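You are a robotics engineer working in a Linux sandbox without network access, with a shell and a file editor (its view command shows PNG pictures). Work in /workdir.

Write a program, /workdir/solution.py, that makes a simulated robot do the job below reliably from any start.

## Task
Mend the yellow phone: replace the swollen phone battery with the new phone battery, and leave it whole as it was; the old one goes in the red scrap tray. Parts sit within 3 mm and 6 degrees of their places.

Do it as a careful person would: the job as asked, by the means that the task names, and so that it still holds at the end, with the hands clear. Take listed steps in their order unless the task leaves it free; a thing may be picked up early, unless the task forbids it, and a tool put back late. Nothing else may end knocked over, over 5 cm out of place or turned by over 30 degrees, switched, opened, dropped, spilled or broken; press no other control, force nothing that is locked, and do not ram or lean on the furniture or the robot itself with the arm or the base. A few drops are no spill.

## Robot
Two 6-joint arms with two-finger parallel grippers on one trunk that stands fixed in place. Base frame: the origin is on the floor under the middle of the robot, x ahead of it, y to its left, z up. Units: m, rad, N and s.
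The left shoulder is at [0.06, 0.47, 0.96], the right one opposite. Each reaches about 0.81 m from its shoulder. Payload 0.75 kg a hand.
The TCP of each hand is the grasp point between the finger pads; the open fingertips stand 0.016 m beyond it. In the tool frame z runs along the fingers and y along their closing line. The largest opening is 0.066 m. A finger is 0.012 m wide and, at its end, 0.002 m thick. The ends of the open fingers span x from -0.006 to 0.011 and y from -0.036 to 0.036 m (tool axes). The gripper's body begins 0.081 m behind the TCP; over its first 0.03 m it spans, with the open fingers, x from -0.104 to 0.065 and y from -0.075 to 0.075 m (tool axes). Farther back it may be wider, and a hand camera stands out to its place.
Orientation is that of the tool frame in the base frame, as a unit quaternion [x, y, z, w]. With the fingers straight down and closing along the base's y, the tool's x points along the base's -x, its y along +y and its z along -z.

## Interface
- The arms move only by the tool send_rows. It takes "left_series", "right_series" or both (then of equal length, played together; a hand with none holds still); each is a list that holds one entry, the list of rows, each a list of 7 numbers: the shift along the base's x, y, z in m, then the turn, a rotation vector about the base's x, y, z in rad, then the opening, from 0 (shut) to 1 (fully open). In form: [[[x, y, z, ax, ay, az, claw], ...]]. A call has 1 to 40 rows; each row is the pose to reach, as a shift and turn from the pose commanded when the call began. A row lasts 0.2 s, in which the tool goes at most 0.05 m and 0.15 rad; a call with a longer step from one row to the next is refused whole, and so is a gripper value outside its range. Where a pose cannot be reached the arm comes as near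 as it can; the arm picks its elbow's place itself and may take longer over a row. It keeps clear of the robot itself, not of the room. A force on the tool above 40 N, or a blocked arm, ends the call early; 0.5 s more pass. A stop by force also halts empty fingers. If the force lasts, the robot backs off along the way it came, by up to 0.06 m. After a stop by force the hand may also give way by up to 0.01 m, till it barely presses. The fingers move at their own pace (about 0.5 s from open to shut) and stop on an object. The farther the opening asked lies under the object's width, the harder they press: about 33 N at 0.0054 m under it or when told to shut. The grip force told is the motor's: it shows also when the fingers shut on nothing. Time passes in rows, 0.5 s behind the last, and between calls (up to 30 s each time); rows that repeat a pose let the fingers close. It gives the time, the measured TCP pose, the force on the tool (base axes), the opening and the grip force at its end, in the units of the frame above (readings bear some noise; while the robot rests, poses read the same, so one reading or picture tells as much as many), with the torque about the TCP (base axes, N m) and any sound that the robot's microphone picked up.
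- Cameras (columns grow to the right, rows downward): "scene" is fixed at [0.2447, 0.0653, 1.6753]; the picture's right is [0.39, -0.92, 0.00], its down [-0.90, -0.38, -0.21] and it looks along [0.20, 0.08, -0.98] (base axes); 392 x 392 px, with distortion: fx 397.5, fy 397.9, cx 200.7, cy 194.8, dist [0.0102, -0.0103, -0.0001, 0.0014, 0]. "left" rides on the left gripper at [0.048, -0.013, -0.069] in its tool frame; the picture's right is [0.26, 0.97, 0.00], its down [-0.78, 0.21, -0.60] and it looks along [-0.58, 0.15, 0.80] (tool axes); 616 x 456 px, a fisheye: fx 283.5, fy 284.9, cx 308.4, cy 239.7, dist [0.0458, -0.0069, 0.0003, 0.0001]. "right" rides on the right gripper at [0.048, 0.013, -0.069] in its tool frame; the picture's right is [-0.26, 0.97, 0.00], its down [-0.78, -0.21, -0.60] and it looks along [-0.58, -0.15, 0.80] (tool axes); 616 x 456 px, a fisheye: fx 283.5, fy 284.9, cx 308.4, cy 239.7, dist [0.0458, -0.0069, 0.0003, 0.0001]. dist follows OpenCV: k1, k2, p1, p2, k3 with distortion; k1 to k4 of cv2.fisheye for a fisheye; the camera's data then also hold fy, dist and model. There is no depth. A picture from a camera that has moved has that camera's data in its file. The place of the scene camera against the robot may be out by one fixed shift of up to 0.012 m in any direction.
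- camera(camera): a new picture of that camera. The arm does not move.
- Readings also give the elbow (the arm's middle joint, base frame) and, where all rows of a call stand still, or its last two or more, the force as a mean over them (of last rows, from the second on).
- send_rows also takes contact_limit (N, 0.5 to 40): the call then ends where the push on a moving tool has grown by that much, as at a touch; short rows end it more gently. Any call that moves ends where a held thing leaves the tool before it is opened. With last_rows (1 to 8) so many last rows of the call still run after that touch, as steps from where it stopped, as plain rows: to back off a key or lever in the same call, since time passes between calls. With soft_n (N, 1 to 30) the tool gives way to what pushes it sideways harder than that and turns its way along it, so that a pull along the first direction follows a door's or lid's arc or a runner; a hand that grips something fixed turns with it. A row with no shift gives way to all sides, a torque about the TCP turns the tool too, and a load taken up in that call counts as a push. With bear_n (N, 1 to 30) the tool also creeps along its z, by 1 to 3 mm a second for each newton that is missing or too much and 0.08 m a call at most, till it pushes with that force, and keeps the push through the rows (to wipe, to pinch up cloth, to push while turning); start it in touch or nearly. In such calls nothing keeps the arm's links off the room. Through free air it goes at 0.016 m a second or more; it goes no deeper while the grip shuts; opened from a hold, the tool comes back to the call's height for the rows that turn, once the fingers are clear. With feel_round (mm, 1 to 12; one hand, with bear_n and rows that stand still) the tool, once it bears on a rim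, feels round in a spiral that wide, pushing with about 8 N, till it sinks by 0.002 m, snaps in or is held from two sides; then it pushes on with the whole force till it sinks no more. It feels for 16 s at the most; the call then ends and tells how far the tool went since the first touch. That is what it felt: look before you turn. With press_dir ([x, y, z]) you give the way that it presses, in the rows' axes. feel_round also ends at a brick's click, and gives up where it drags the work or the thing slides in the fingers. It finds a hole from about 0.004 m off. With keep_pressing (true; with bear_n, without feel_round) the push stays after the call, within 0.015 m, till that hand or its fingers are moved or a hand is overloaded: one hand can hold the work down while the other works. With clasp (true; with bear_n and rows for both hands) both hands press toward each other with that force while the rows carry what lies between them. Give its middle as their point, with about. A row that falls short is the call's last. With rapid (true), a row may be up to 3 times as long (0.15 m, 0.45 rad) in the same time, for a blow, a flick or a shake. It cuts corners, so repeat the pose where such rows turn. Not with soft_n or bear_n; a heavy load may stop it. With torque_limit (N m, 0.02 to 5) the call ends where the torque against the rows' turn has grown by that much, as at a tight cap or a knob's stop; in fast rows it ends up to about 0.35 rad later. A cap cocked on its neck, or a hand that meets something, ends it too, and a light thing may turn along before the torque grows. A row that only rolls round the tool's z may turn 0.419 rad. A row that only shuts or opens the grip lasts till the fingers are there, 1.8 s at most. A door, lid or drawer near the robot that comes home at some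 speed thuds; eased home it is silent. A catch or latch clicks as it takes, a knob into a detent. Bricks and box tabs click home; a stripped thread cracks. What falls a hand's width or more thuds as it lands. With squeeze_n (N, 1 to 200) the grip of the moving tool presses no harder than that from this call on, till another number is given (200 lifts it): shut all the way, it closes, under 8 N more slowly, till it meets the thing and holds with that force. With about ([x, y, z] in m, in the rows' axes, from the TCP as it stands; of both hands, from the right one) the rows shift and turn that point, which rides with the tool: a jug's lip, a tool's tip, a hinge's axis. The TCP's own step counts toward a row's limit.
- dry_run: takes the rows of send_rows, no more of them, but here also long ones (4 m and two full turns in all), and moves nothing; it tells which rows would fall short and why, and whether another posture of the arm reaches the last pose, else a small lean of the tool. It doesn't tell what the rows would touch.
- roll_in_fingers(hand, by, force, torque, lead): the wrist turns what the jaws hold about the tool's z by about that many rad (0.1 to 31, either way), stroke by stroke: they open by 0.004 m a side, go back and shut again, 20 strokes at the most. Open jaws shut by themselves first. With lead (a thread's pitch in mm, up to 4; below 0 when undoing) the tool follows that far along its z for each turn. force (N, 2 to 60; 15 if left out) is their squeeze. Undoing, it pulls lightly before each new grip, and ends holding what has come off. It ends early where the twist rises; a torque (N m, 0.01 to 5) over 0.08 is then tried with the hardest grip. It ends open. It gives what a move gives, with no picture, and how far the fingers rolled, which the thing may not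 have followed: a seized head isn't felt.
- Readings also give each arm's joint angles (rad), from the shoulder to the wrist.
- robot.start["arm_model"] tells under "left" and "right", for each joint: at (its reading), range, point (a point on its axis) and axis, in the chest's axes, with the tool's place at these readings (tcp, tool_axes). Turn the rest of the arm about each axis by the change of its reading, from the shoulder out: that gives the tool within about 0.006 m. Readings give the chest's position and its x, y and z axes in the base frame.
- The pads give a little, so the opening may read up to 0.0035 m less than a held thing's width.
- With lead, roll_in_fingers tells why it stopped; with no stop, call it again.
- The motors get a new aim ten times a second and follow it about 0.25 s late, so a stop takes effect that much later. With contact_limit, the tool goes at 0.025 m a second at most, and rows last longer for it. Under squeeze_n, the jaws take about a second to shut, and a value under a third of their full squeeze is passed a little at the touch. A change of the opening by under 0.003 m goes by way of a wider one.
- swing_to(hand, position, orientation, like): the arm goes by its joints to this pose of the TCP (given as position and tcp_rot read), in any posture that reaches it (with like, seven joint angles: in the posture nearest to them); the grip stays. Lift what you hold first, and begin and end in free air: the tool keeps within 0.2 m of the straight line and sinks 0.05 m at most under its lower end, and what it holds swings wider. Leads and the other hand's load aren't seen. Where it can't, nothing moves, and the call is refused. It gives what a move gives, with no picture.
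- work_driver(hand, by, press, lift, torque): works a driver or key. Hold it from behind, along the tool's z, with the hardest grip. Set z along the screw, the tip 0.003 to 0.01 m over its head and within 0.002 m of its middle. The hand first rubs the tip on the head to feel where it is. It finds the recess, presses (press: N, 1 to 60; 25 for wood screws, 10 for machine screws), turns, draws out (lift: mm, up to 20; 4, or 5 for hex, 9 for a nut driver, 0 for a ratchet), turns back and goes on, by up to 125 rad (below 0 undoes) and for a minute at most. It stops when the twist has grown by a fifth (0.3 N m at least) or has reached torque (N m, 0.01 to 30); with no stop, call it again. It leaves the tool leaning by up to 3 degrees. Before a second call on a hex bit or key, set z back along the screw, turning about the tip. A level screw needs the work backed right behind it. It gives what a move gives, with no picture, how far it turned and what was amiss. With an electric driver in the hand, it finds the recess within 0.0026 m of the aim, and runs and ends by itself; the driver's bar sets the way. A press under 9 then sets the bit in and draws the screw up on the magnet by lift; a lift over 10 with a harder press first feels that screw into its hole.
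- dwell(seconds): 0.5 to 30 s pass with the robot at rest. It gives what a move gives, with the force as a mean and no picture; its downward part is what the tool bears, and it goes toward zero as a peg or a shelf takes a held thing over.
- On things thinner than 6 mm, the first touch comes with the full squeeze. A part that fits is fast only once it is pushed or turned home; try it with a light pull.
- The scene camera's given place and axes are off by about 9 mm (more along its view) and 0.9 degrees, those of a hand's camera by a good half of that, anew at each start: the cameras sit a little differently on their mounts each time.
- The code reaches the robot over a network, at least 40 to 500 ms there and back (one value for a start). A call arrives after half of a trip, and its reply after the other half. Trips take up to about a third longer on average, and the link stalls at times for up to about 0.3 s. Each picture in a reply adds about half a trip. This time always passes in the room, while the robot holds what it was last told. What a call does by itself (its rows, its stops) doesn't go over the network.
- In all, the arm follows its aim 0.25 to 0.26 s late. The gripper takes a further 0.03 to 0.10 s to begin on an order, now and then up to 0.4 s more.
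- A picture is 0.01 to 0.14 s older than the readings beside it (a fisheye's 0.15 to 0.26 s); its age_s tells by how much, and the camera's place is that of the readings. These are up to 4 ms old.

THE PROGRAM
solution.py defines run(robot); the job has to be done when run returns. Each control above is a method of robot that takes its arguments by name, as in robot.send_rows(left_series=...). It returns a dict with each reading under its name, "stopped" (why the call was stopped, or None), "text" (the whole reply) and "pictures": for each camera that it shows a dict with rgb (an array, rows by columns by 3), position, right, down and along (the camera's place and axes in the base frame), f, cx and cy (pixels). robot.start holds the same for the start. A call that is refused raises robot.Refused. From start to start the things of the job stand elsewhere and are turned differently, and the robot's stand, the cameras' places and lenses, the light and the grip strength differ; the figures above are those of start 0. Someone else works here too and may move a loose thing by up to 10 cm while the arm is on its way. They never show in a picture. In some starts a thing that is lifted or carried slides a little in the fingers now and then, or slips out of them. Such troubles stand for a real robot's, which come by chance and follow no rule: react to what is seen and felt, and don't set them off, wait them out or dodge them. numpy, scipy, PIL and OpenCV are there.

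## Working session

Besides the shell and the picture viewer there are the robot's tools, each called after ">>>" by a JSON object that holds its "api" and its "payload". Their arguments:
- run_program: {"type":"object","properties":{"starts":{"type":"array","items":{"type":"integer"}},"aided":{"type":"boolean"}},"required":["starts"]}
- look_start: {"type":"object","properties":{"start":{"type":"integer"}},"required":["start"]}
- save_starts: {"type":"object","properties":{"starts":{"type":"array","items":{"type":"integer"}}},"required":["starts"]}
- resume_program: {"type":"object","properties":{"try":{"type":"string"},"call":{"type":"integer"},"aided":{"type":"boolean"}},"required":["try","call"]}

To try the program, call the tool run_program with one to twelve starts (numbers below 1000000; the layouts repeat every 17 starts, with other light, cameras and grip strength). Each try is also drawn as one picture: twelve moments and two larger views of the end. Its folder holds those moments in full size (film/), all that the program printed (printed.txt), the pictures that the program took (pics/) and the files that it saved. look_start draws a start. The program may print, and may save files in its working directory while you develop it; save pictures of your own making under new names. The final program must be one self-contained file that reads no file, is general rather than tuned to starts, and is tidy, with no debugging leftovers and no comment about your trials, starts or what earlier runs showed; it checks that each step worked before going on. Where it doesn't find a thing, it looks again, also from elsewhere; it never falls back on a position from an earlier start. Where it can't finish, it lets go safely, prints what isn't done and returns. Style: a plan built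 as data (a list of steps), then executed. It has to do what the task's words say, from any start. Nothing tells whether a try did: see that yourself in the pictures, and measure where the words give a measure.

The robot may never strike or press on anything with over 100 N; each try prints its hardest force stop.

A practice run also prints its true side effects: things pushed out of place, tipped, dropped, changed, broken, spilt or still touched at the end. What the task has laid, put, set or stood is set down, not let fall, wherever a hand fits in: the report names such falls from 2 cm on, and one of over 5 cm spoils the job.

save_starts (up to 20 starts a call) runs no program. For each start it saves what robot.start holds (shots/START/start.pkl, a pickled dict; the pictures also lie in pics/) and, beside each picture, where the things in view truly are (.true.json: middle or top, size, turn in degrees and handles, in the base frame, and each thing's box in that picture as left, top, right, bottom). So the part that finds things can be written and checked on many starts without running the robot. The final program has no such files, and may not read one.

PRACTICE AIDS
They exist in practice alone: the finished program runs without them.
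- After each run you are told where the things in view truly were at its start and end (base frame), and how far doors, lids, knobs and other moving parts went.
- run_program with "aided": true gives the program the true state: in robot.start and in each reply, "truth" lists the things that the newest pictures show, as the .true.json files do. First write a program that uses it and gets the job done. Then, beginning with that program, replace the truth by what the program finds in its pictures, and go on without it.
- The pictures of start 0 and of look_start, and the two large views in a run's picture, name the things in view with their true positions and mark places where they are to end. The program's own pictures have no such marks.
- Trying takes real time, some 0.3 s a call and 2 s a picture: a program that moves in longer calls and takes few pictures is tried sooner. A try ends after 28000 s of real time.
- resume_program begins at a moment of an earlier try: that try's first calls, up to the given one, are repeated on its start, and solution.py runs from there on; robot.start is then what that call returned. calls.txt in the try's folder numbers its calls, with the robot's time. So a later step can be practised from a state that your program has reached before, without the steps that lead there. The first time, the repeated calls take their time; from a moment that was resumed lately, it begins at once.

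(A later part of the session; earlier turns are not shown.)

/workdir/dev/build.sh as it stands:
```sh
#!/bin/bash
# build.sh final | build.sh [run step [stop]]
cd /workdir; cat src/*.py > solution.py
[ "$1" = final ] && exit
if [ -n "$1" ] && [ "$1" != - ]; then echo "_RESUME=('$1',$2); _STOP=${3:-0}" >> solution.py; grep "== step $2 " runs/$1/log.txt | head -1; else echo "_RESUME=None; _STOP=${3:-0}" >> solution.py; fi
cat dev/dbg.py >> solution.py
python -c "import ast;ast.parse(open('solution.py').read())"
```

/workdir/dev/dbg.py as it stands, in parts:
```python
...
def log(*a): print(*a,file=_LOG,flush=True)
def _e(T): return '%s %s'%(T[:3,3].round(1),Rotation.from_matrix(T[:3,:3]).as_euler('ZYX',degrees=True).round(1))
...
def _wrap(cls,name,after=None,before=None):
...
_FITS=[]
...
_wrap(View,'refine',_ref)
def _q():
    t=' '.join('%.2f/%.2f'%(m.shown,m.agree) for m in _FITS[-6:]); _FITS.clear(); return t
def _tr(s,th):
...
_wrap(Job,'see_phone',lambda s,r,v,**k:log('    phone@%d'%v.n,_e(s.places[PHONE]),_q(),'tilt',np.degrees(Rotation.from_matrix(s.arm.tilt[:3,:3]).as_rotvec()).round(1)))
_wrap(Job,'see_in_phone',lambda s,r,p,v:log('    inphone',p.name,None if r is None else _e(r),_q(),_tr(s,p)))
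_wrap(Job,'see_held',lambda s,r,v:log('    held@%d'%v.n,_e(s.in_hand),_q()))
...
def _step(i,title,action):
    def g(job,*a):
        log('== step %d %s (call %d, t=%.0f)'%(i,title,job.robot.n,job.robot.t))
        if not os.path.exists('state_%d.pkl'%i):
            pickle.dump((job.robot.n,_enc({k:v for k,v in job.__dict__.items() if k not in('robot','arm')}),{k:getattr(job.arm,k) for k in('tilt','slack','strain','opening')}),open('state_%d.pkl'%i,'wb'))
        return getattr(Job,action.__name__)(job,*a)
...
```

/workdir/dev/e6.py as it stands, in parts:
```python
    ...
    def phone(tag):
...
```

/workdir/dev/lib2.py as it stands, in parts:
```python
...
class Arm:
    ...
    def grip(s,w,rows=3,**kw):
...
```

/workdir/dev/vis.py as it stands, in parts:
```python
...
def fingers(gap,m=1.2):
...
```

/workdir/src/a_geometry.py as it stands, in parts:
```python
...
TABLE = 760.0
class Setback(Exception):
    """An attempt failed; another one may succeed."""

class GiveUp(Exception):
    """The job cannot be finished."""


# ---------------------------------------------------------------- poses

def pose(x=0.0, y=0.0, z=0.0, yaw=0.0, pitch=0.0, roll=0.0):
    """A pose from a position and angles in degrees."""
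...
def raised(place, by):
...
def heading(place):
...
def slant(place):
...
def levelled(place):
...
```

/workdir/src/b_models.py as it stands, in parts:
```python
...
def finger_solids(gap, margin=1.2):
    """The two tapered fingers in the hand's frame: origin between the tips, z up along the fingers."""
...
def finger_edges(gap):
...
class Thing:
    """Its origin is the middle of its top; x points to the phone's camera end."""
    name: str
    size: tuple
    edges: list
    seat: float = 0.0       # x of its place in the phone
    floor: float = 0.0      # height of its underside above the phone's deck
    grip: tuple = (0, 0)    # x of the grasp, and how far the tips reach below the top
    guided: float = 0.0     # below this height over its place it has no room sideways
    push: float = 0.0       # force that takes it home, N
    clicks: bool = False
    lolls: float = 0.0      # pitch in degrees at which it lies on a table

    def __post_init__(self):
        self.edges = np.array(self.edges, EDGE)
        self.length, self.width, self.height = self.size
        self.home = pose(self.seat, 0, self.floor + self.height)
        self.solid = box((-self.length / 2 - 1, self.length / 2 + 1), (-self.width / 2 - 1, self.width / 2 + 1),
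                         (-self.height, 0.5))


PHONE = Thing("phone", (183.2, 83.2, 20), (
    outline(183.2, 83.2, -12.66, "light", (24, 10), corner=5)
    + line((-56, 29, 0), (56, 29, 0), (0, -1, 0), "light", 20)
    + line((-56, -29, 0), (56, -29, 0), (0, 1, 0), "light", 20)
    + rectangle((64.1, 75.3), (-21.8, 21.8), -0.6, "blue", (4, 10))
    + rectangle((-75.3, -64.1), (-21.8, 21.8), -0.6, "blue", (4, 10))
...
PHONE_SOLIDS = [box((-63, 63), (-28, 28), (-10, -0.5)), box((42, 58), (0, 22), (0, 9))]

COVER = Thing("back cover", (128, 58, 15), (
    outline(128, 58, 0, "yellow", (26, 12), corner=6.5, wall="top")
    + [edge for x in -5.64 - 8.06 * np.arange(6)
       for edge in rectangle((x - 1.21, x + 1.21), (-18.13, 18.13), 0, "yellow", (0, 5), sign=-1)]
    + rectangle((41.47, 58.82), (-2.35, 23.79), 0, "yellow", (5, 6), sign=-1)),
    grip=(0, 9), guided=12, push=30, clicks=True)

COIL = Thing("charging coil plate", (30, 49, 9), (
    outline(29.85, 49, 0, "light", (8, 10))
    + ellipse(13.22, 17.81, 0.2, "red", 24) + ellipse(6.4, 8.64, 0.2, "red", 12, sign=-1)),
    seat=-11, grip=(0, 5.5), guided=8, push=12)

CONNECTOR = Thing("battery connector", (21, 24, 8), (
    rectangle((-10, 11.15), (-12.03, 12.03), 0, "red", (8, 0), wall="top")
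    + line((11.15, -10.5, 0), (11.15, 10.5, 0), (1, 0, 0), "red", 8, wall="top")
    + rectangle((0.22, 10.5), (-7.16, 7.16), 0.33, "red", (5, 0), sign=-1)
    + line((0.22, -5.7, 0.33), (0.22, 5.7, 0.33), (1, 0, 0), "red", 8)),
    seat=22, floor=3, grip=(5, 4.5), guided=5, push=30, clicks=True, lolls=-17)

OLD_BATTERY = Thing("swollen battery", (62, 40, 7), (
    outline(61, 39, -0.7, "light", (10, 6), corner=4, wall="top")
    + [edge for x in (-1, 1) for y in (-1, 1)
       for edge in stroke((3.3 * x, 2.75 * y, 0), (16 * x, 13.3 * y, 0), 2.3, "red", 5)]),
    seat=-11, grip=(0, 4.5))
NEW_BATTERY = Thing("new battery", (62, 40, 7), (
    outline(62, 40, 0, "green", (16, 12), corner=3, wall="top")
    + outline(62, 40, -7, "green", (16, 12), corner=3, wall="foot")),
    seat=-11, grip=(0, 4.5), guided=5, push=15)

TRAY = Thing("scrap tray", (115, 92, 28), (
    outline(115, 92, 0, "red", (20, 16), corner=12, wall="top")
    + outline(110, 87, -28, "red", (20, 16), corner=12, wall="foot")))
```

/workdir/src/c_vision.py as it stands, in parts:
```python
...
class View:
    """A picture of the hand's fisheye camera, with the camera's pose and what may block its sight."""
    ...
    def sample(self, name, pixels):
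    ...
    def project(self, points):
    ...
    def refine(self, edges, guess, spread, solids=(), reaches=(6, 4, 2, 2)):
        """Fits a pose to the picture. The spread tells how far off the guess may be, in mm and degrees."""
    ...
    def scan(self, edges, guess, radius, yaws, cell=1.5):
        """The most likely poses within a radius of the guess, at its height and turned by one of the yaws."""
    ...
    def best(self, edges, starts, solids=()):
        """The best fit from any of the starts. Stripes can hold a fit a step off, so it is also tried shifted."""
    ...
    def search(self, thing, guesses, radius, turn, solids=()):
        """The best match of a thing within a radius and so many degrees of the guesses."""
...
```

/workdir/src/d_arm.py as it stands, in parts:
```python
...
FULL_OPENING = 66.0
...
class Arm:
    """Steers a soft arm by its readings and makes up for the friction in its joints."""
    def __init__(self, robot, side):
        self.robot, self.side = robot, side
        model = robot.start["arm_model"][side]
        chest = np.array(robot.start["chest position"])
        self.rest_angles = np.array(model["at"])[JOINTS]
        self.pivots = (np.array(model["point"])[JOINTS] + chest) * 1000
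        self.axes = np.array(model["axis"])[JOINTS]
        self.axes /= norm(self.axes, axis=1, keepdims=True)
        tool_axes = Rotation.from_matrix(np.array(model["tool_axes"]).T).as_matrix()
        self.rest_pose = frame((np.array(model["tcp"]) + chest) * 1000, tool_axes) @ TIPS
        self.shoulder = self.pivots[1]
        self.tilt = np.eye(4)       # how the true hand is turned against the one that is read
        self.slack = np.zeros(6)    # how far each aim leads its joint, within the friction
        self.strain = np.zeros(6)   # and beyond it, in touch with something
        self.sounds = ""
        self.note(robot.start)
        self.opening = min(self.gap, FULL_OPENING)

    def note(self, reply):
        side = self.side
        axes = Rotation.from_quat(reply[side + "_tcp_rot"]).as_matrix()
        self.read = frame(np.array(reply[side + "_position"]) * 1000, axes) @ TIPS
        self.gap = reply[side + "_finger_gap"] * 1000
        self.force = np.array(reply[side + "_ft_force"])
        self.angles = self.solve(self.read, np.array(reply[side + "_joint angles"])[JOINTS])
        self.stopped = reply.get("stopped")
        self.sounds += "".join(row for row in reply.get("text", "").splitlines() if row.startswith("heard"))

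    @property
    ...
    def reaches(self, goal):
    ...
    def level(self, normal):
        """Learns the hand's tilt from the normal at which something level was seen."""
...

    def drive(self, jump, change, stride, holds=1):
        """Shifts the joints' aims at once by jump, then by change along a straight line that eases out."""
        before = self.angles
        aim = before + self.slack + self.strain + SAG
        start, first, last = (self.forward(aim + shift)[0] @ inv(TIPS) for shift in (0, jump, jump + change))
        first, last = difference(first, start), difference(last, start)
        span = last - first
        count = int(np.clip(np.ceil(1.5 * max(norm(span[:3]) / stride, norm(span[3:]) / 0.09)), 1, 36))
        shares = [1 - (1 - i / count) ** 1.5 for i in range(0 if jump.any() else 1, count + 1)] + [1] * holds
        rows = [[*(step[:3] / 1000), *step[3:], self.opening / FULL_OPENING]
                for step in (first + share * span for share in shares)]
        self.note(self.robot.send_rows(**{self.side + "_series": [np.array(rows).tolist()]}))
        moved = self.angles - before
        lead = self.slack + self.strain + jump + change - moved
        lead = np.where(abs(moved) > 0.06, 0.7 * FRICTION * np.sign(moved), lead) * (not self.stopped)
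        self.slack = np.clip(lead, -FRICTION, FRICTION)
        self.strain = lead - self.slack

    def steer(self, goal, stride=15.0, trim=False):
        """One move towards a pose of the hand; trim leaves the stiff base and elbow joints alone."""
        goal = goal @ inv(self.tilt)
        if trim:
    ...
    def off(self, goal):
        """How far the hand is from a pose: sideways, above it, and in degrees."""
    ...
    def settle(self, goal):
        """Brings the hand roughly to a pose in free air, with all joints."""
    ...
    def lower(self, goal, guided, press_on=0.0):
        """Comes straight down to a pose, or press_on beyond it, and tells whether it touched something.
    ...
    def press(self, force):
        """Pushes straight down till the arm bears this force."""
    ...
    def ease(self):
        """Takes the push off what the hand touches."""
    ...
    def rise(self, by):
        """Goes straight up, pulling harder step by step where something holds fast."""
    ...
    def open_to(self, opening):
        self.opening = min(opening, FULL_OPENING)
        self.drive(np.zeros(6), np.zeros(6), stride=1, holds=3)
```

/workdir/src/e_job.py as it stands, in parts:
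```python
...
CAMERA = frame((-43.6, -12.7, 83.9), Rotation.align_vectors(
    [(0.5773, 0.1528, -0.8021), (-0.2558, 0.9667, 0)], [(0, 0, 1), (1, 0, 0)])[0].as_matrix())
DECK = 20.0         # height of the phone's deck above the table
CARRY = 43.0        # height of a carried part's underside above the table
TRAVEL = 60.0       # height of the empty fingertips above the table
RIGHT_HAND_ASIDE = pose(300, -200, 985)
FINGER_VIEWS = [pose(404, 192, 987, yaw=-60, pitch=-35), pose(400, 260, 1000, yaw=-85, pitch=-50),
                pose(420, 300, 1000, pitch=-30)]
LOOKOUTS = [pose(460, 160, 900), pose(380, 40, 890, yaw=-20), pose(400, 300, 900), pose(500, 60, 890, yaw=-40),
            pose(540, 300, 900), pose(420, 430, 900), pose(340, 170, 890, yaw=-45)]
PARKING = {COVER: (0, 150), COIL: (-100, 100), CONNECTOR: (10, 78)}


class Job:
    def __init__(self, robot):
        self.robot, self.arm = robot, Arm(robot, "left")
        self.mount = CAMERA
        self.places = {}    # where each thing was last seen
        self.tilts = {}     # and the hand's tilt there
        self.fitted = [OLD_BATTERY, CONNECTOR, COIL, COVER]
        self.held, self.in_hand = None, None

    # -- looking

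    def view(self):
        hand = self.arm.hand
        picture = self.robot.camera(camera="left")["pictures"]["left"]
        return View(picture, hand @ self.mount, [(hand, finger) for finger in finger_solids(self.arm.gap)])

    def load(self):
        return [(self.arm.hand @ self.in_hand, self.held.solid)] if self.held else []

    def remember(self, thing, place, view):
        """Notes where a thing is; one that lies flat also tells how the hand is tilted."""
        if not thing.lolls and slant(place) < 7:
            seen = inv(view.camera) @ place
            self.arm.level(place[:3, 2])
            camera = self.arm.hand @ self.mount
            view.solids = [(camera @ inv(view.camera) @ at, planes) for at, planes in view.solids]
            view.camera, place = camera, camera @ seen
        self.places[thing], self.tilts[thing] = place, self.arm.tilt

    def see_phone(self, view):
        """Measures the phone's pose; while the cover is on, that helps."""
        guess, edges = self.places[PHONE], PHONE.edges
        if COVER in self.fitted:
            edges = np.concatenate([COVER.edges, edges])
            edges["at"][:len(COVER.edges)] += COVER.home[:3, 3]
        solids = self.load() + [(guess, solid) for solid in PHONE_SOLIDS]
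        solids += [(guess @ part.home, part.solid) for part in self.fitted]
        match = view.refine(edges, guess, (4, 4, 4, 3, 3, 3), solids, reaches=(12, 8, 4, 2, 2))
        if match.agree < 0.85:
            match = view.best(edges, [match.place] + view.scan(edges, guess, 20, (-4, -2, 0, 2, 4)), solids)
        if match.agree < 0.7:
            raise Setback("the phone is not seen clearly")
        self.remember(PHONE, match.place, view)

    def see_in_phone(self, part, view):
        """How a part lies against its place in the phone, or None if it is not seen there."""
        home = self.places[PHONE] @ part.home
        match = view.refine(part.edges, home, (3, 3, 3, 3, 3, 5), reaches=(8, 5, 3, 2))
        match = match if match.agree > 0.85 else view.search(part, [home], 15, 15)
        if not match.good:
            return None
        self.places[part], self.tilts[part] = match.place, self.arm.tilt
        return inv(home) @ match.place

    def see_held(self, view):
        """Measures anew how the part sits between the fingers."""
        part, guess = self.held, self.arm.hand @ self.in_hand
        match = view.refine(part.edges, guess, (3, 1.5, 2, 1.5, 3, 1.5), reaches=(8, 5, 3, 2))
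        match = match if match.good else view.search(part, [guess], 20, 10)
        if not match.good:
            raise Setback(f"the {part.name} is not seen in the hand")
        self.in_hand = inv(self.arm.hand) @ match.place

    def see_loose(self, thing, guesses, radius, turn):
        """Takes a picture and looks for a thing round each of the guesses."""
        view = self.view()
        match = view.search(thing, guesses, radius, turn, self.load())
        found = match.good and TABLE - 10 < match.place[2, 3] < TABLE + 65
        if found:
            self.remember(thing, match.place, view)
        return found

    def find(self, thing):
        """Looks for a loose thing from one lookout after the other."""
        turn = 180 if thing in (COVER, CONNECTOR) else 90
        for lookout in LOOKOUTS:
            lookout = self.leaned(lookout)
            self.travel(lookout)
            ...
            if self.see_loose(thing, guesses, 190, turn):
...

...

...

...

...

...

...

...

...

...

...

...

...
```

```bash
cd /workdir; python - <<'EOF'
p='src/a_geometry.py'; s=open(p).read()
s=s.replace('''class GiveUp(Exception):
    """The job cannot be finished."""


''','')
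open(p,'w').write(s)

p='src/b_models.py'; s=open(p).read()
s=s.replace('''    push: float = 0.0       # force that takes it home, N
    clicks: bool = False
''','''    snug: float = 1.2       # below this height it has found its way in
    snaps: bool = False
''')
s=s.replace('(128, 58, 15)','(128, 58, 13)').replace('grip=(0, 9), guided=12, push=30, clicks=True','grip=(0, 8.5), guided=10, snug=2.5, snaps=True')
s=s.replace('seat=-11, grip=(0, 5.5), guided=8, push=12','seat=-11, grip=(0, 5), guided=7')
s=s.replace('grip=(5, 4.5), guided=5, push=30, clicks=True, lolls=-17','grip=(4, 3.5), guided=5, snug=3, snaps=True, lolls=-17')
s=s.replace('guided=5, push=15)','guided=5, snug=2)')
open(p,'w').write(s)

p='src/d_arm.py'; s=open(p).read()
s=s.replace('''        self.sounds = ""
        self.note(robot.start)''','''        self.holds = 0.0            # width of the thing between the fingers
        self.snapped = False
        self.note(robot.start)''')
s=s.replace('''        self.sounds += "".join(row for row in reply.get("text", "").splitlines() if row.startswith("heard"))
''','''        self.snapped |= any(row.startswith("heard") and "snap" in row for row in reply.get("text", "").splitlines())
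''')
s=s.replace('def drive(self, jump, change, stride, holds=1):','def drive(self, jump, change, stride, rests=1):').replace('[1] * holds','[1] * rests').replace('stride=1, holds=3','stride=1, rests=3')
s=s.replace('''        self.strain = lead - self.slack
''','''        self.strain = lead - self.slack
        if self.gap < self.holds - 5:
            self.holds = 0.0
            raise Setback("the part slipped out of the fingers")
''')
open(p,'w').write(s)

p='src/e_job.py'; s=open(p).read()
head=s[:s.index('class Job:')]
head=head.replace('''PARKING = {COVER: (0, 150), COIL: (-100, 100), CONNECTOR: (10, 78)}
''','''PARKING = {COVER: (0, 150), COIL: (-100, 100), CONNECTOR: (10, 78), OLD_BATTERY: (-115, 165), NEW_BATTERY: (-115, 165)}
PUSH = 13.0         # N, to take a part home
ATTEMPTS = 6
''')
body='''class Job:
    def __init__(self, robot):
        self.robot, self.arm = robot, Arm(robot, "left")
        self.mount = CAMERA
        self.places = {}    # where each thing was last seen
        self.tilts = {}     # and the hand's tilt there
        self.fitted = [OLD_BATTERY, CONNECTOR, COIL, COVER]
        self.held, self.in_hand = None, None

    # -- looking

    def view(self):
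        hand = self.arm.hand
        picture = self.robot.camera(camera="left")["pictures"]["left"]
        return View(picture, hand @ self.mount, [(hand, finger) for finger in finger_solids(self.arm.gap)])

    def load(self):
        return [(self.arm.hand @ self.in_hand, self.held.solid)] if self.held else []

    def home(self, part):
        return self.places[PHONE] @ part.home

    def place_of(self, part):
        return self.home(part) if part in self.fitted else self.places[part]

    def remember(self, thing, place, view):
        """Notes where a thing is; one that lies flat also tells how the hand is tilted."""
        if not thing.lolls and slant(place) < 7:
            seen = inv(view.camera) @ place
            self.arm.level(place[:3, 2])
            camera = self.arm.hand @ self.mount
            view.solids = [(camera @ inv(view.camera) @ at, planes) for at, planes in view.solids]
            view.camera, place = camera, camera @ seen
        self.places[thing], self.tilts[thing] = place, self.arm.tilt

    def see_phone(self, view):
        """Measures the phone's pose; while the cover is on, that helps."""
        guess, edges = self.places[PHONE], PHONE.edges
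        if COVER in self.fitted:
            edges = np.concatenate([COVER.edges, edges])
            edges["at"][:len(COVER.edges)] += COVER.home[:3, 3]
        solids = self.load() + [(guess, solid) for solid in PHONE_SOLIDS]
        solids += [(guess @ part.home, part.solid) for part in self.fitted]
        match = view.refine(edges, guess, (4, 4, 4, 3, 3, 3), solids, reaches=(12, 8, 4, 2, 2))
        if match.agree < 0.85:
            match = view.best(edges, [match.place] + view.scan(edges, guess, 20, (-4, -2, 0, 2, 4)), solids)
        if match.agree < 0.7:
            raise Setback("the phone is not seen clearly")
        self.remember(PHONE, match.place, view)

    def see_in_phone(self, part):
        """Takes a picture and tells how a part lies against its place in the phone."""
        view = self.view()
        self.see_phone(view)
        match = view.refine(part.edges, self.home(part), (3, 3, 3, 3, 3, 5), reaches=(8, 5, 3, 2))
        if match.agree < 0.85:
            match = view.best(part.edges, [match.place] + view.scan(part.edges, self.home(part), 15, (-10, -5, 0, 5, 10)))
        if not match.good:
            self.places.pop(part, None)
            raise Setback(f"the {part.name} is not seen in the phone")
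        self.places[part], self.tilts[part] = match.place, self.arm.tilt
        return inv(self.home(part)) @ match.place

    def see_held(self, view):
        """Measures anew how the part sits between the fingers."""
        part, guess = self.held, self.arm.hand @ self.in_hand
        match = view.refine(part.edges, guess, (3, 1.5, 2, 1.5, 3, 1.5), reaches=(8, 5, 3, 2))
        if not match.good:
            match = view.search(part, [guess @ pose(pitch=pitch) for pitch in (0, -12, 12)], 20, 10)
        if not match.good:
            raise Setback(f"the {part.name} is not seen in the hand")
        self.in_hand = inv(self.arm.hand) @ match.place

    def see_loose(self, thing, guesses, radius, turn):
        """Takes a picture and looks for a thing round the guesses; one that is not there is forgotten."""
        view = self.view()
        match = view.search(thing, guesses, radius, turn, self.load())
        if match.good and TABLE - 10 < match.place[2, 3] < TABLE + 65:
            self.remember(thing, match.place, view)
        else:
            self.places.pop(thing, None)
        return thing in self.places

    def confirm(self, thing, radius=110):
        if not self.see_loose(thing, [self.places[thing]], radius, 40):
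            raise Setback(f"the {thing.name} is not where it should be")

    def find(self, thing):
        """Looks for a thing whose place is not known: first from over the hand's place, then from the lookouts."""
        if thing in self.places:
            return
        turn = 180 if thing in (COVER, CONNECTOR) else 90
        for lookout in [levelled(self.arm.hand), *LOOKOUTS]:
            height = self.clear_height() if self.held else TABLE + LOOKOUT_HEIGHT
            self.travel(self.leaned(raised(lookout, height - lookout[2, 3])))
            below = self.arm.hand[:2, 3]
            guesses = [pose(*below, TABLE + thing.height + rest, pitch=thing.lolls) for rest in (0, 15, 30)]
            if self.see_loose(thing, guesses, 190, turn):
                return
        raise Setback(f"the {thing.name} is not found")

    # -- moving

    def leaned(self, goal, most=40):
        """The pose, leaned forward as far as the arm needs to reach it."""
        for lean in range(0, most + 1, 2):
            if self.arm.reaches(goal @ pose(pitch=-lean)):
                return goal @ pose(pitch=-lean)
        raise Setback("out of reach")

    def clear_height(self):
        """The height at which the hand passes over everything; a part is carried no higher than it must be."""
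        return TABLE + (CARRY + self.held.height - self.in_hand[2, 3] if self.held else TRAVEL)

    def travel(self, goal):
        """Goes up, across and down to a pose."""
        arm, height = self.arm, self.clear_height()
        stride = 15 if self.held else 25
        if arm.off(goal)[0] > 12:
            if arm.hand[2, 3] < height - 5:
                arm.steer(raised(arm.hand, height - arm.hand[2, 3]), stride)
            arm.steer(raised(goal, max(height - goal[2, 3], 0)), stride)
        if arm.off(goal)[1] > 12:
            arm.steer(raised(goal, 5), stride=10)
        arm.settle(goal)

    def holding(self, place):
        """The hand's pose that puts the held part at a place."""
        return place @ inv(self.in_hand)

    # -- handling

    def approach(self, part, lean):
        """Brings the open fingers over a part, looking anew at each stage, and returns the pose to grasp it."""
        arm, (x, depth) = self.arm, part.grip

        def grasp_pose():
            return self.leaned(self.place_of(part) @ pose(x, 0, -depth, pitch=-lean), most=30)

        arm.tilt = self.tilts[PHONE if part in self.fitted else part]
        for clearance in (30, 12, 12, 12, 12):
            self.travel(raised(grasp_pose(), depth + clearance))
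            if abs(arm.opening - min(part.width + 10, FULL_OPENING)) > 0.5:
                arm.open_to(part.width + 10)
            if part in self.fitted:
                self.see_in_phone(part)
            else:
                self.confirm(part)
            aside, above, turned = arm.off(grasp_pose())
            if above < depth + 20 and aside < 3.5 and turned < 1.5:
                return grasp_pose()
        raise Setback(f"the hand does not get over the {part.name}")

    def take(self, part, lean=0.0):
        if self.held is part:
            return
        if part not in self.fitted:
            self.find(part)
        arm, grasp = self.arm, self.approach(part, lean)
        place = self.place_of(part)
        arm.lower(grasp, guided=part.grip[1] + 1)
        if arm.off(grasp)[1] > 2:
            raise Setback(f"the fingers do not get round the {part.name}")
        self.in_hand = inv(arm.hand) @ place
        self.in_hand[1, 3] = 0
        arm.open_to(0)
        if abs(arm.gap - (part.width - 1)) > 3:
            raise Setback(f"the fingers missed the {part.name}")
        self.held, arm.holds = part, part.width
        self.places.pop(part, None)
        if part in self.fitted:
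            self.fitted.remove(part)
        arm.rise(max(TABLE + CARRY + part.height - place[2, 3], 12))
        self.see_held(self.view())

    def let_go(self, room=9):
        arm, part = self.arm, self.held
        self.places[part], self.tilts[part] = arm.hand @ self.in_hand, arm.tilt
        self.held, arm.holds = None, 0.0
        arm.ease()
        arm.open_to(part.width + room)
        arm.rise(part.grip[1] + 25)

    def set_down(self, place, room=9):
        """Lowers the held part at a place till it touches, and lets go."""
        goal = self.holding(place)
        self.travel(raised(goal, 16))
        if not self.arm.lower(goal, guided=-20, press_on=12):
            raise Setback(f"nothing is felt under the {self.held.name}")
        self.let_go(room)

    def parking_spot(self, part):
        return levelled(self.places[PHONE]) @ pose(*PARKING[part], part.height - DECK)

    def place_in_tray(self):
        """Where the old battery's top is to be: at the tray's near end, turned towards the shoulder."""
        tray = levelled(self.places[TRAY])
        x, y, _ = tray[:3, 3] - self.arm.shoulder
        turn = np.clip(np.degrees(np.arctan2(y, x)) - heading(tray), -22, 22)
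        return tray @ pose(-8, 0, 4 - TRAY.height + OLD_BATTERY.height, yaw=turn)

    def lies_in_tray(self, part):
        x, y, z = (inv(self.places[TRAY]) @ self.places[part])[:3, 3]
        return abs(x) < TRAY.length / 2 - 15 and abs(y) < TRAY.width / 2 - 15 and z < -5 and slant(self.places[part]) < 12

    def held_against_home(self):
        """Takes a picture and tells how the held part stands against its place. The cover hides the phone."""
        view = self.view()
        self.see_held(view)
        if self.held is not COVER:
            self.see_phone(view)
        return inv(self.home(self.held)) @ self.arm.hand @ self.in_hand

    def insert(self, part):
        """Lowers the held part into its place; where it catches, it is lifted a little and aimed anew."""
        arm = self.arm
        arm.tilt, arm.snapped = self.tilts[PHONE], False
        for clearance in (14, 8, 8, 8):
            self.travel(self.holding(raised(self.home(part), part.guided + clearance)))
            self.held_against_home()
            aside, _, turned = arm.off(self.holding(self.home(part)))
            if aside < 3 and turned < 1.2:
                break
        aim = np.zeros(2)
        for _ in range(8):
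            arm.lower(self.holding(self.home(part) @ pose(*aim)), guided=part.guided, press_on=3)
            offset = self.held_against_home()
            if arm.snapped or offset[2, 3] < part.snug and norm(offset[:2, 3]) < 1.6 and slant(offset) < 3:
                return
            aim = -np.clip(offset[:2, 3], -0.3, 0.3)
            arm.ease()
            arm.rise(part.guided + 3 - offset[2, 3])
            if arm.off(self.holding(self.home(part)))[2] > 1.5:
                self.travel(self.holding(raised(self.home(part), part.guided + 8)))
        raise Setback(f"the {part.name} does not go in")

    def push_home(self, part):
        """Presses on a part with the closed fingertips."""
        arm, spot = self.arm, self.home(part) @ pose(part.grip[0])
        arm.open_to(0)
        self.travel(raised(spot, 14))
        arm.lower(spot, guided=3, press_on=3)
        for force in (PUSH, 2 * PUSH):
            if not arm.snapped:
                arm.press(force)
        arm.ease()
        arm.rise(25)
        arm.open_to(part.width + 10)

    def recover(self):
        """After a setback: lets go of what is not properly held and lifts the hand clear."""
        arm = self.arm
        arm.ease()
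        if not arm.holds:
            self.held = None
            if arm.opening == 0 and arm.gap > 5:
                arm.open_to(arm.gap + 9)
        arm.steer(raised(arm.hand, max(self.clear_height() - arm.hand[2, 3], 0)), stride=8)

    def leave(self):
        """Puts down what is in the hand and takes the hand away."""
        if self.held:
            self.set_down(self.parking_spot(self.held))
        self.withdraw()

    # -- the steps of the plan; each can be begun again after a setback

    def clear_right_hand(self):
        right = Arm(self.robot, "right")
        right.steer(RIGHT_HAND_ASIDE, stride=25)
        if right.off(RIGHT_HAND_ASIDE)[0] > 40:
            raise Setback("the right hand is still in the way")

    def calibrate_camera(self):
        """Learns how the camera sits on the hand from the fingers' outline against a bright ground."""
        shifts = np.stack(np.meshgrid(*[np.arange(-15, 15.1, 1.5)] * 3), axis=-1).reshape(-1, 1, 3)
        self.arm.open_to(50)
        for goal in FINGER_VIEWS:
            self.arm.steer(goal, stride=25)
            view = self.view()
            view.camera, view.solids = CAMERA, []
            edges = finger_edges(self.arm.gap)
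            outer, inner = (view.sample("light", view.project(edges["at"] + shifts + way * edges["fall"]))
                            for way in (-0.8, 0.8))
            guess = pose(*shifts[np.tanh((outer - inner) / 30).sum(axis=1).argmax(), 0])
            match = view.refine(edges, guess, (4, 4, 4, 0.5, 0.5, 0.5))
            if match.agree > 0.8:
                self.mount = inv(match.place) @ CAMERA
                return
        raise Setback("the fingers are not seen clearly")

    def find_phone(self):
        self.travel(raised(LOOKOUTS[0], TABLE + LOOKOUT_HEIGHT))
        self.find(COVER)
        self.places[PHONE], self.tilts[PHONE] = self.places[COVER] @ inv(COVER.home), self.arm.tilt

    def park(self, part):
        self.take(part)
        self.set_down(self.parking_spot(part))
        self.places[part] = self.places[part] @ pose(pitch=part.lolls)
        self.confirm(part, radius=40)

    def scrap(self, part):
        if part not in self.fitted and not self.held:
            self.find(part)
        self.find(TRAY)
        if part in self.places and self.lies_in_tray(part):
            return
        self.take(part, lean=min(slant(self.leaned(raised(self.place_in_tray(), 30))), 24))
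        for _ in range(3):
            self.travel(self.leaned(self.holding(raised(self.place_in_tray(), CARRY - 4)), most=24))
            self.see_held(self.view())
            self.confirm(TRAY)
            if self.arm.off(self.holding(self.place_in_tray()))[0] < 8:
                break
        else:
            raise Setback("the hand does not get over the tray")
        goal = self.leaned(self.holding(raised(self.place_in_tray(), 30)), most=24)
        self.set_down(raised(goal @ self.in_hand, -30), room=6)
        self.places[part] = levelled(self.places[part])
        self.confirm(part, radius=30)
        if not self.lies_in_tray(part):
            raise Setback(f"the {part.name} does not lie in the tray")

    def fit(self, part):
        arm = self.arm
        self.take(part)
        self.insert(part)
        arm.press(PUSH)
        self.let_go()
        offset = self.see_in_phone(part)
        if part.snaps and not arm.snapped and norm(offset[:2, 3]) < 2.5:
            self.push_home(part)
            offset = self.see_in_phone(part)
        if norm(offset[:2, 3]) > 2 or offset[2, 3] > 1.2 or slant(offset) > 3 or part.snaps and not arm.snapped:
            raise Setback(f"the {part.name} does not sit right")
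        self.fitted.append(part)

    def withdraw(self):
        self.arm.steer(raised(self.arm.hand, 120))


PLAN = [
    ("move the right hand aside", Job.clear_right_hand),
    ("calibrate the hand's camera", Job.calibrate_camera),
    ("find the phone", Job.find_phone),
    ("take off the back cover", Job.park, COVER),
    ("take out the charging coil plate", Job.park, COIL),
    ("unplug the battery connector", Job.park, CONNECTOR),
    ("put the swollen battery in the scrap tray", Job.scrap, OLD_BATTERY),
    ("fit the new battery", Job.fit, NEW_BATTERY),
    ("plug in the battery connector", Job.fit, CONNECTOR),
    ("fit the charging coil plate", Job.fit, COIL),
    ("snap on the back cover", Job.fit, COVER),
    ("take the hand away", Job.withdraw),
]


def carry_out(job, title, action, *things):
    """Runs one step, again after each setback, and tells whether it got done."""
    for attempt in range(ATTEMPTS):
        try:
            if attempt:
                job.recover()
            action(job, *things)
            return True
        except (Setback, job.robot.Refused) as trouble:
            print(f"{title}: {trouble}")
    return False


def run(robot):
    job = Job(robot)
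    for number, step in enumerate(PLAN):
        if not carry_out(job, *step):
            carry_out(job, "let go safely", lambda job: (job.recover(), job.leave()))
            print("Not done:", "; ".join(title for title, *_ in PLAN[number:]))
            return
    print("The battery is replaced and the phone is closed.")
'''
a=head.index('LOOKOUTS ='); b=head.index('PARKING =')
head=head[:a]+'''LOOKOUT_HEIGHT = 135.0
LOOKOUTS = [pose(460, 160), pose(370, 40, yaw=-20), pose(400, 300), pose(500, 60, yaw=-40),
            pose(540, 300), pose(420, 430), pose(320, 170, yaw=-45)]
'''+head[b:]
open(p,'w').write(head+body)

p='dev/dbg.py'; s=open(p).read()
s=s.replace("_wrap(Job,'see_in_phone',lambda s,r,p,v:log(","_wrap(Job,'held_against_home',lambda s,r:log('    against',_e(r)))\n_wrap(Job,'see_in_phone',lambda s,r,p:log(")
s=s.replace("('tilt','slack','strain','opening')","('tilt','slack','strain','opening','holds')")
s=s.replace("def _q():\n    t=' '.join('%.2f/%.2f'%(m.shown,m.agree) for m in _FITS[-6:])","def _q():\n    t=' '.join('%.2f/%.2f'%(m.shown,m.agree) for m in sorted(_FITS,key=lambda m:-m.agree*(m.shown>.2))[:1])+('*' if len(_FITS)>1 else '')")
open(p,'w').write(s)
EOF
cat > dev/lg.sh <<'EOF'
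#!/bin/bash
grep -v '^      [St][0-9]' /workdir/runs/$1*/log.txt | sed -E 's/ +/ /g; s/0000000+[0-9]//; s/99999+[0-9]//; s/\[ /[/g; s/ \]/]/g' | cut -c1-170
EOF
dev/build.sh
```

```text
(no output)
```

>>> {"api": "run_program", "payload": {"starts": [0,2,5,9], "aided": true}}

```text
start 0: the program ran to its end; ended at 759 s after 491 calls; force stops 0; side effects: none; picture: runs/022_start0/film.png
truly, at the start (base frame, m): new phone battery middle [0.376, 0.052, 0.778], turned -84.0 degrees; phone back cover middle [0.495, 0.188, 0.787], turned -90.0 degrees; red scrap tray top [0.544, 0.072, 0.764], turned -80.0 degrees; battery rest middle [0.376, 0.052, 0.767], turned -84.0 degrees; red scrap tray middle [0.544, 0.072, 0.774], turned -80.0 degrees; microfibre cloth middle [0.447, 0.482, 0.761], its own corners [[0.548, 0.402, 0.761], [0.529, 0.578, 0.761], [0.352, 0.56, 0.761], [0.371, 0.384, 0.761]], 100% lying open; phone repair leaflet middle [0.724, 0.233, 0.893], turned -90.0 degrees
truly, at the end (base frame, m): phone back cover middle [0.495, 0.188, 0.787], turned -90.0 degrees; swollen phone battery middle [0.541, 0.068, 0.767], turned -102.0 degrees; red scrap tray top [0.544, 0.073, 0.764], turned -80.0 degrees; red scrap tray middle [0.544, 0.073, 0.774], turned -80.0 degrees; phone repair leaflet middle [0.724, 0.233, 0.893], turned -90.0 degrees; battery rest middle [0.376, 0.052, 0.767], turned -84.0 degrees; microfibre cloth middle [0.447, 0.482, 0.761], its own corners [[0.548, 0.402, 0.761], [0.529, 0.578, 0.761], [0.352, 0.56, 0.761], [0.371, 0.384, 0.761]], 100% lying open
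put the swollen battery in the scrap tray: the swollen battery is not seen in the hand
snap on the back cover: the phone is not seen clearly
snap on the back cover: the phone is not seen clearly
snap on the back cover: the phone is not seen clearly
snap on the back cover: the phone is not seen clearly
snap on the back cover: the phone is not seen clearly
snap on the back cover: the phone is not seen clearly
Not done: snap on the back cover; take the hand away

start 2: the program ran to its end; ended at 289 s after 149 calls; force stops 0; side effects: none; picture: runs/022_start2/film.png
truly, at the start (base frame, m): new phone battery middle [0.377, -0.011, 0.778], turned -87.0 degrees; phone back cover middle [0.495, 0.138, 0.787], turned -90.0 degrees; red scrap tray top [0.541, 0.004, 0.764], turned -93.0 degrees; battery rest middle [0.377, -0.011, 0.767], turned -87.0 degrees; red scrap tray middle [0.541, 0.004, 0.774], turned -93.0 degrees; microfibre cloth middle [0.447, 0.432, 0.761], its own corners [[0.547, 0.352, 0.761], [0.528, 0.528, 0.761], [0.352, 0.51, 0.761], [0.371, 0.334, 0.761]], 100% lying open
truly, at the end (base frame, m): new phone battery middle [0.377, -0.011, 0.778], turned -87.0 degrees; charging coil plate middle [0.397, 0.238, 0.764], turned -90.0 degrees; battery connector middle [0.504, 0.216, 0.763], turned -90.0 degrees; phone back cover middle [0.495, 0.287, 0.767], turned -90.0 degrees; swollen phone battery middle [0.379, 0.304, 0.763], turned -88.0 degrees; red scrap tray top [0.541, 0.004, 0.764], turned -93.0 degrees; microfibre cloth middle [0.447, 0.432, 0.761], its own corners [[0.547, 0.352, 0.761], [0.528, 0.528, 0.761], [0.352, 0.51, 0.761], [0.371, 0.334, 0.761]], 100% lying open; battery rest middle [0.377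, -0.011, 0.767], turned -87.0 degrees; red scrap tray middle [0.541, 0.004, 0.774], turned -93.0 degrees; phone repair leaflet middle [0.758, 0.216, 0.893], turned -87.0 degrees
put the swollen battery in the scrap tray: the scrap tray is not where it should be
put the swollen battery in the scrap tray: out of reach
put the swollen battery in the scrap tray: out of reach
put the swollen battery in the scrap tray: out of reach
put the swollen battery in the scrap tray: out of reach
put the swollen battery in the scrap tray: out of reach
Not done: put the swollen battery in the scrap tray; fit the new battery; plug in the battery connector; fit the charging coil plate; snap on the back cover; take the hand away

start 5: the program ran to its end; ended at 275 s after 154 calls; force stops 0; side effects: none; picture: runs/022_start5/film.png
truly, at the start (base frame, m): new phone battery middle [0.435, 0.058, 0.778], turned -92.0 degrees; phone back cover middle [0.545, 0.188, 0.787], turned -90.0 degrees; red scrap tray top [0.585, 0.057, 0.764], turned -84.0 degrees; battery rest middle [0.435, 0.058, 0.767], turned -92.0 degrees; red scrap tray middle [0.585, 0.057, 0.774], turned -84.0 degrees; microfibre cloth middle [0.497, 0.482, 0.761], its own corners [[0.598, 0.402, 0.761], [0.579, 0.578, 0.761], [0.402, 0.56, 0.761], [0.421, 0.384, 0.761]], 100% lying open
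truly, at the end (base frame, m): new phone battery middle [0.435, 0.058, 0.778], turned -92.0 degrees; charging coil plate middle [0.447, 0.29, 0.764], turned -89.0 degrees; battery connector middle [0.558, 0.266, 0.763], turned -89.0 degrees; phone back cover middle [0.548, 0.338, 0.767], turned -89.0 degrees; swollen phone battery middle [0.435, 0.358, 0.763], turned -89.0 degrees; red scrap tray top [0.585, 0.057, 0.764], turned -84.0 degrees; microfibre cloth middle [0.497, 0.482, 0.761], its own corners [[0.598, 0.402, 0.761], [0.579, 0.578, 0.761], [0.402, 0.56, 0.761], [0.421, 0.384, 0.761]], 100% lying open; battery rest middle [0.435, 0.058, 0.767], turned -92.0 degrees; phone repair leaflet middle [0.776, 0.273, 0.893], turned -89.0 degrees; red scrap tray middle [0.585, 0.057, 0.774], turned -84.0 degrees
put the swollen battery in the scrap tray: the swollen battery is not seen in the hand
put the swollen battery in the scrap tray: the swollen battery is not seen in the hand
put the swollen battery in the scrap tray: the swollen battery is not seen in the hand
put the swollen battery in the scrap tray: the swollen battery is not seen in the hand
put the swollen battery in the scrap tray: the swollen battery is not seen in the hand
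put the swollen battery in the scrap tray: the swollen battery is not seen in the hand
Not done: put the swollen battery in the scrap tray; fit the new battery; plug in the battery connector; fit the charging coil plate; snap on the back cover; take the hand away

start 9: the program ran to its end; ended at 737 s after 539 calls; force stops 0; side effects: none; picture: runs/022_start9/film.png
truly, at the start (base frame, m): new phone battery middle [0.347, 0.188, 0.778], turned -74.0 degrees; phone back cover middle [0.495, 0.238, 0.787], turned -90.0 degrees; red scrap tray top [0.526, 0.119, 0.764], turned -89.0 degrees; battery rest middle [0.347, 0.188, 0.767], turned -74.0 degrees; microfibre cloth middle [0.447, 0.532, 0.761], its own corners [[0.548, 0.452, 0.761], [0.529, 0.628, 0.761], [0.352, 0.61, 0.761], [0.371, 0.434, 0.761]], 100% lying open; red scrap tray middle [0.526, 0.119, 0.774], turned -89.0 degrees; phone repair leaflet middle [0.743, 0.266, 0.893], turned -84.0 degrees
truly, at the end (base frame, m): phone back cover middle [0.495, 0.238, 0.787], turned -90.0 degrees; swollen phone battery middle [0.52, 0.119, 0.767], turned -111.0 degrees; red scrap tray top [0.526, 0.119, 0.764], turned -89.0 degrees; red scrap tray middle [0.526, 0.119, 0.774], turned -89.0 degrees; battery rest middle [0.347, 0.188, 0.767], turned -74.0 degrees; phone repair leaflet middle [0.743, 0.266, 0.893], turned -84.0 degrees; microfibre cloth middle [0.447, 0.532, 0.761], its own corners [[0.548, 0.452, 0.761], [0.529, 0.628, 0.761], [0.352, 0.61, 0.761], [0.371, 0.434, 0.761]], 100% lying open
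snap on the back cover: the phone is not seen clearly
snap on the back cover: the phone is not seen clearly
snap on the back cover: the phone is not seen clearly
snap on the back cover: the phone is not seen clearly
snap on the back cover: the phone is not seen clearly
snap on the back cover: the phone is not seen clearly
Not done: snap on the back cover; take the hand away
```

```bash
cd /workdir; for s in 0 2 5 9; do echo "#### $s"; dev/lg.sh 022_start$s | grep -B3 'SETBACK' | head -14; done; dev/lg.sh 022_start0 | sed -n '/step 7/,$p' | grep -v 'open\|rose\|phone@\|held@\|press from\|ease'| head -70
```

```text
#### 0
 lower False [-1.6 0.7 -1.3] [0.2 0.5 0.2] [-1.1 2. 0.7]
 open 0 38.8 [-2.3 0.4 3.6] [484.6 185.6 783.1]
 rose [483.7 187.1 803.1]
 ## SETBACK the swollen battery is not seen in the hand 0.92/0.73*
--
 ease [2. 0.9 7.6] [497.3 185.3 784.9]
 open 67 66.0 [1.1 0.2 0.5] [495.8 186.3 782.5]
 rose [496.4 186. 814.8]
 ## SETBACK the phone is not seen clearly 0.77/0.44*
--
 ease [-0.4 1.6 7.4] [495.7 185.3 783.6]
 open 67 66.0 [-0.2 -0.2 0.8] [494.6 185.3 781.2]
 rose [495.1 185.1 814.7]
 ## SETBACK the phone is not seen clearly 0.78/0.43*
#### 2
 held@114 [0. 0.1 3.7] [-0.9 -1.4 -2.6] 0.91/0.77
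 held@117 [0.5 0.2 2.8] [-1.2 -0.8 -4.] 0.91/0.82
 loose@118 scrap tray False 0.74/0.40* [([0.541, 0.004, 0.774], -3.0, 0)]
 ## SETBACK the scrap tray is not where it should be 
--
 loose@122 scrap tray False 0.67/0.56* [([0.541, 0.004, 0.774], -3.0, 0)]
 loose@125 scrap tray False 0.68/0.57* [([0.541, 0.004, 0.774], -3.0, 0)]
 loose@127 scrap tray [543.5 -4.1 785.7] [-3.5 -0. 0.] 1.00/0.88* [([0.541, 0.004, 0.774], -3.0, 0)]
 ## SETBACK out of reach 
 ease [-0.7 0.1 0.3] [371.3 37.5 806.7]
== step 6 put the swollen battery in the scrap tray (call 129, t=248)
 ## SETBACK out of reach 
 ease [-0.2 0.4 0.5] [371.2 37.4 806.6]
== step 6 put the swollen battery in the scrap tray (call 131, t=250)
#### 5
 open 0 39.0 [0.5 -1.3 3.9] [538.1 185.3 783.4]
 rose [538.5 184.4 807.8]
 held@119 [5. 0.8 -0.] [0.3 18.6 1.3] 0.92/0.82
 ## SETBACK the swollen battery is not seen in the hand 0.89/0.72*
 ease [-1.8 0.9 -1.1] [567.7 71.8 805.2]
== step 6 put the swollen battery in the scrap tray (call 125, t=228)
 ## SETBACK the swollen battery is not seen in the hand 0.89/0.73*
 ease [2. -2.4 -0.8] [570.3 70.8 812.]
== step 6 put the swollen battery in the scrap tray (call 128, t=231)
 ## SETBACK the swollen battery is not seen in the hand 0.92/0.68*
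 ease [1.2 -0.1 -0.9] [569.6 70.7 810.3]
== step 6 put the swollen battery in the scrap tray (call 132, t=235)
 ## SETBACK the swollen battery is not seen in the hand 0.92/0.68*
 ease [-0.4 0.3 -1.4] [569.8 70.7 810.9]
#### 9
 ease [-0.6 2. 6.5] [497.4 235.5 784.8]
 open 67 65.9 [-1.2 0.9 1.] [495.3 236.4 781.5]
 rose [496.1 235.9 816.1]
 ## SETBACK the phone is not seen clearly 0.77/0.43*
--
 ease [-1.4 0.3 4.6] [497.5 235.5 784.1]
 open 67 65.9 [0.4 0.5 0.4] [497.2 235.8 783.]
 rose [497.5 235.7 817.2]
 ## SETBACK the phone is not seen clearly 0.77/0.43*
--
 ease [0.2 1.5 5.2] [496.7 235.4 785.5]
 open 67 65.9 [1.1 -0.6 1.] [496.4 235.3 785.3]
 rose [496.5 235. 818.3]
 ## SETBACK the phone is not seen clearly 0.77/0.43*
== step 7 fit the new battery (call 136, t=233)
 loose@138 new battery False 1.00/0.06 [([0.376, 0.052, 0.778], 6.0, 0)]
 loose@141 new battery False 0.00/0.00* [([0.376, 0.052, 0.778], 6.0, 0)]
 loose@144 new battery [379.3 47.7 781.4] [4.7 0. 0.] 1.00/1.00* [([0.376, 0.052, 0.778], 6.0, 0)]
 loose@148 new battery [378.4 48.9 782.3] [4.9 0. 0.] 1.00/1.00* [([0.376, 0.052, 0.778], 6.0, 0)]
 loose@150 new battery [377.9 48.7 782.3] [4.9 -0. -0.] 1.00/1.00* [([0.376, 0.052, 0.778], 6.0, 0)]
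 lower False [0.2 1.2 -0.8] [0.6 0.7 0.1] [-1.2 1.6 1.5]
 against [-1.3 2.3 18.5] [0.5 0.2 1.4]
 against [1.4 -1.1 16.7] [0.3 -0.2 0.3]
 lower True [0.7 -0.1 0.2] [0.6 0.2 0.1] [-3.6 0.7 5.8]
 against [0.3 -0.3 0.3] [-0.1 0.3 0.]
 press 13.0 [-0.7 -0.1 17.8] [488.4 185. 781.4] [0. 26. 0. 0. 5. 5.]
 inphone new battery [-0. -0.3 0.2] [-0.1 0.1 -0.2] 1.00/1.00 [([0.484, 0.188, 0.783], 0.0, 0)]
== step 8 plug in the battery connector (call 189, t=317)
 loose@195 battery connector [507.6 264.2 768.4] [-1.2 -15.6 0.3] 1.00/1.00* [([0.506, 0.265, 0.763], -1.0, 17)]
 loose@198 battery connector [507.6 264.1 768.3] [-1.2 -15.4 0.7] 1.00/1.00* [([0.506, 0.265, 0.763], -1.0, 17)]
 lower False [1.2 -1. 0.6] [-0.5 -0.3 -0.2] [-0.7 0.3 0.9]
 against [-2.8 -0.1 20.1] [-0.3 -0.9 0.2]
 !! 213 None ['heard: snap']
 lower True [-0.2 0.2 -0.5] [0.8 -0.6 0.2] [-0.7 1.1 5.3]
 against [0. -0. -0.3] [0.2 0.5 1.1]
 press 13.0 [-1.8 1.2 13.4] [525.2 185.4 786.2] [0. 14. 16. -3. -5. -3.]
 inphone battery connector [0. -0.1 0.1] [0.2 0.9 0.4] 1.00/1.00 [([0.517, 0.188, 0.787], 0.0, 0)]
== step 9 fit the charging coil plate (call 221, t=366)
 loose@225 charging coil plate [399.5 287.1 769.9] [-0.8 -0. 0.] 1.00/1.00* [([0.397, 0.289, 0.764], 0.0, 0)]
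 loose@227 charging coil plate [400. 287.1 769.6] [-0.8 0. 0.] 1.00/0.99* [([0.397, 0.289, 0.764], 0.0, 0)]
 lower False [-1. 0.4 -2.3] [0.3 -0. 0.2] [-0.4 -0.3 0.9]
 against [-1.4 1.1 20.2] [-0.3 0.2 -0.1]
 lower True [0.9 -0.2 0.2] [-0. 0.6 -0.1] [-2.5 1.7 4.5]
 against [0.5 -0.2 -0.1] [-0.3 0.3 -0.2]
 press 13.0 [-2.5 0.1 12.8] [485.7 184.9 782.1] [0. 15. 7. 2. -2. 0.]
 inphone charging coil plate [0.3 -0.3 0.2] [-0. 0.1 0.2] 1.00/0.99 [([0.484, 0.188, 0.784], 0.0, 0)]
== step 10 snap on the back cover (call 259, t=424)
 loose@265 back cover [501.1 333.8 773.7] [-1.4 0. 0.] 0.96/1.00* [([0.498, 0.335, 0.767], 0.0, 0)]
 loose@268 back cover [501.3 333.9 773.5] [-1.3 -0. 0.] 0.96/1.00* [([0.498, 0.335, 0.767], 0.0, 0)]
 lower False [-0.5 -0.5 0.3] [-0.2 0.9 -0.1] [-1.7 0. -0.3]
 against [0.4 1.4 24.5] [-0.1 -0.4 0.2]
 lower True [0.6 -0.1 0.9] [0.9 0.1 0.1] [-1.7 0.8 3.9]
 against [0.6 -0.2 0.9] [0.1 0.1 0.9]
 !! 292 None ['heard: snap']
 press 13.0 [0.7 1.1 14.7] [497.3 185.3 784.8] [0. 19. 2. 0. 0. -2.]
 ## SETBACK the phone is not seen clearly 0.77/0.44*
== step 10 snap on the back cover (call 299, t=486)
 loose@301 back cover [497.7 185.5 793.6] [-1.2 -0. -0.] 0.96/1.00* [([0.495, 0.188, 0.787], 0.0, 0)]
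 loose@304 back cover [497.6 185.5 793.9] [-1.1 -0. 0.] 0.96/1.00* [([0.495, 0.188, 0.787], 0.0, 0)]
 lower False [-2. 1.2 -1.4] [-0.3 1.1 0.] [-2.2 0.6 -0.5]
 !! 312 None ['heard: pop']
 against [-1.1 1.1 23.4] [0. 0.1 -0.]
 !! 321 None ['heard: snap']
 lower True [0.5 0.2 -0.1] [-0. 0.2 -0.1] [0.7 0.8 9.1]
 against [0.5 0.3 -0.1] [-0. -0.2 -0.1]
 press 13.0 [-1.8 0.8 11.7] [495.8 185.4 783.6] [1. 7. 5. -6. -6. 7.]
 ## SETBACK the phone is not seen clearly 0.78/0.43*
== step 10 snap on the back cover (call 331, t=530)
 loose@334 back cover [497.6 185.4 793.8] [-1.2 -0. -0.] 0.97/1.00* [([0.495, 0.188, 0.787], 0.0, 0)]
 loose@337 back cover [497.8 185.7 794.] [-1. 0. 0.] 0.95/1.00* [([0.495, 0.188, 0.787], 0.0, 0)]
 lower False [-0.1 0.3 0.6] [-0.1 0.2 0.] [0.1 0.9 1.9]
 !! 343 None ['heard: pop']
 against [-1.1 0. 23.7] [-0. 0.1 0.1]
 lower True [0.2 -0.2 3.7] [0.6 -0. -0.4] [-1.8 -0.4 7.9]
 against [0.2 -0.2 3.7] [-0.3 -0.1 0.6]
 lower True [0.5 -0.3 3.9] [0.8 -0.1 -0.1] [2.4 -0.5 5.2]
 against [0.3 -0.2 3.9] [-0.1 -0.1 0.8]
 !! 373 None ['heard: snap']
 lower True [1. -0. 0.2] [1.1 0. -0.1] [-3.1 3.1 6.8]
 against [0.7 0. 0.2] [-0.1 -0.1 0.9]
 press 13.0 [-2.6 3.3 12.7] [497.8 185.3 785.2] [0. 29. 1. 0. 0. 3.]
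 ## SETBACK the phone is not seen clearly 0.78/0.43*
== step 10 snap on the back cover (call 382, t=601)
 loose@384 back cover [497.4 185.4 793.7] [-1.3 -0. -0.] 0.97/1.00* [([0.495, 0.188, 0.787], 0.0, 0)]
```

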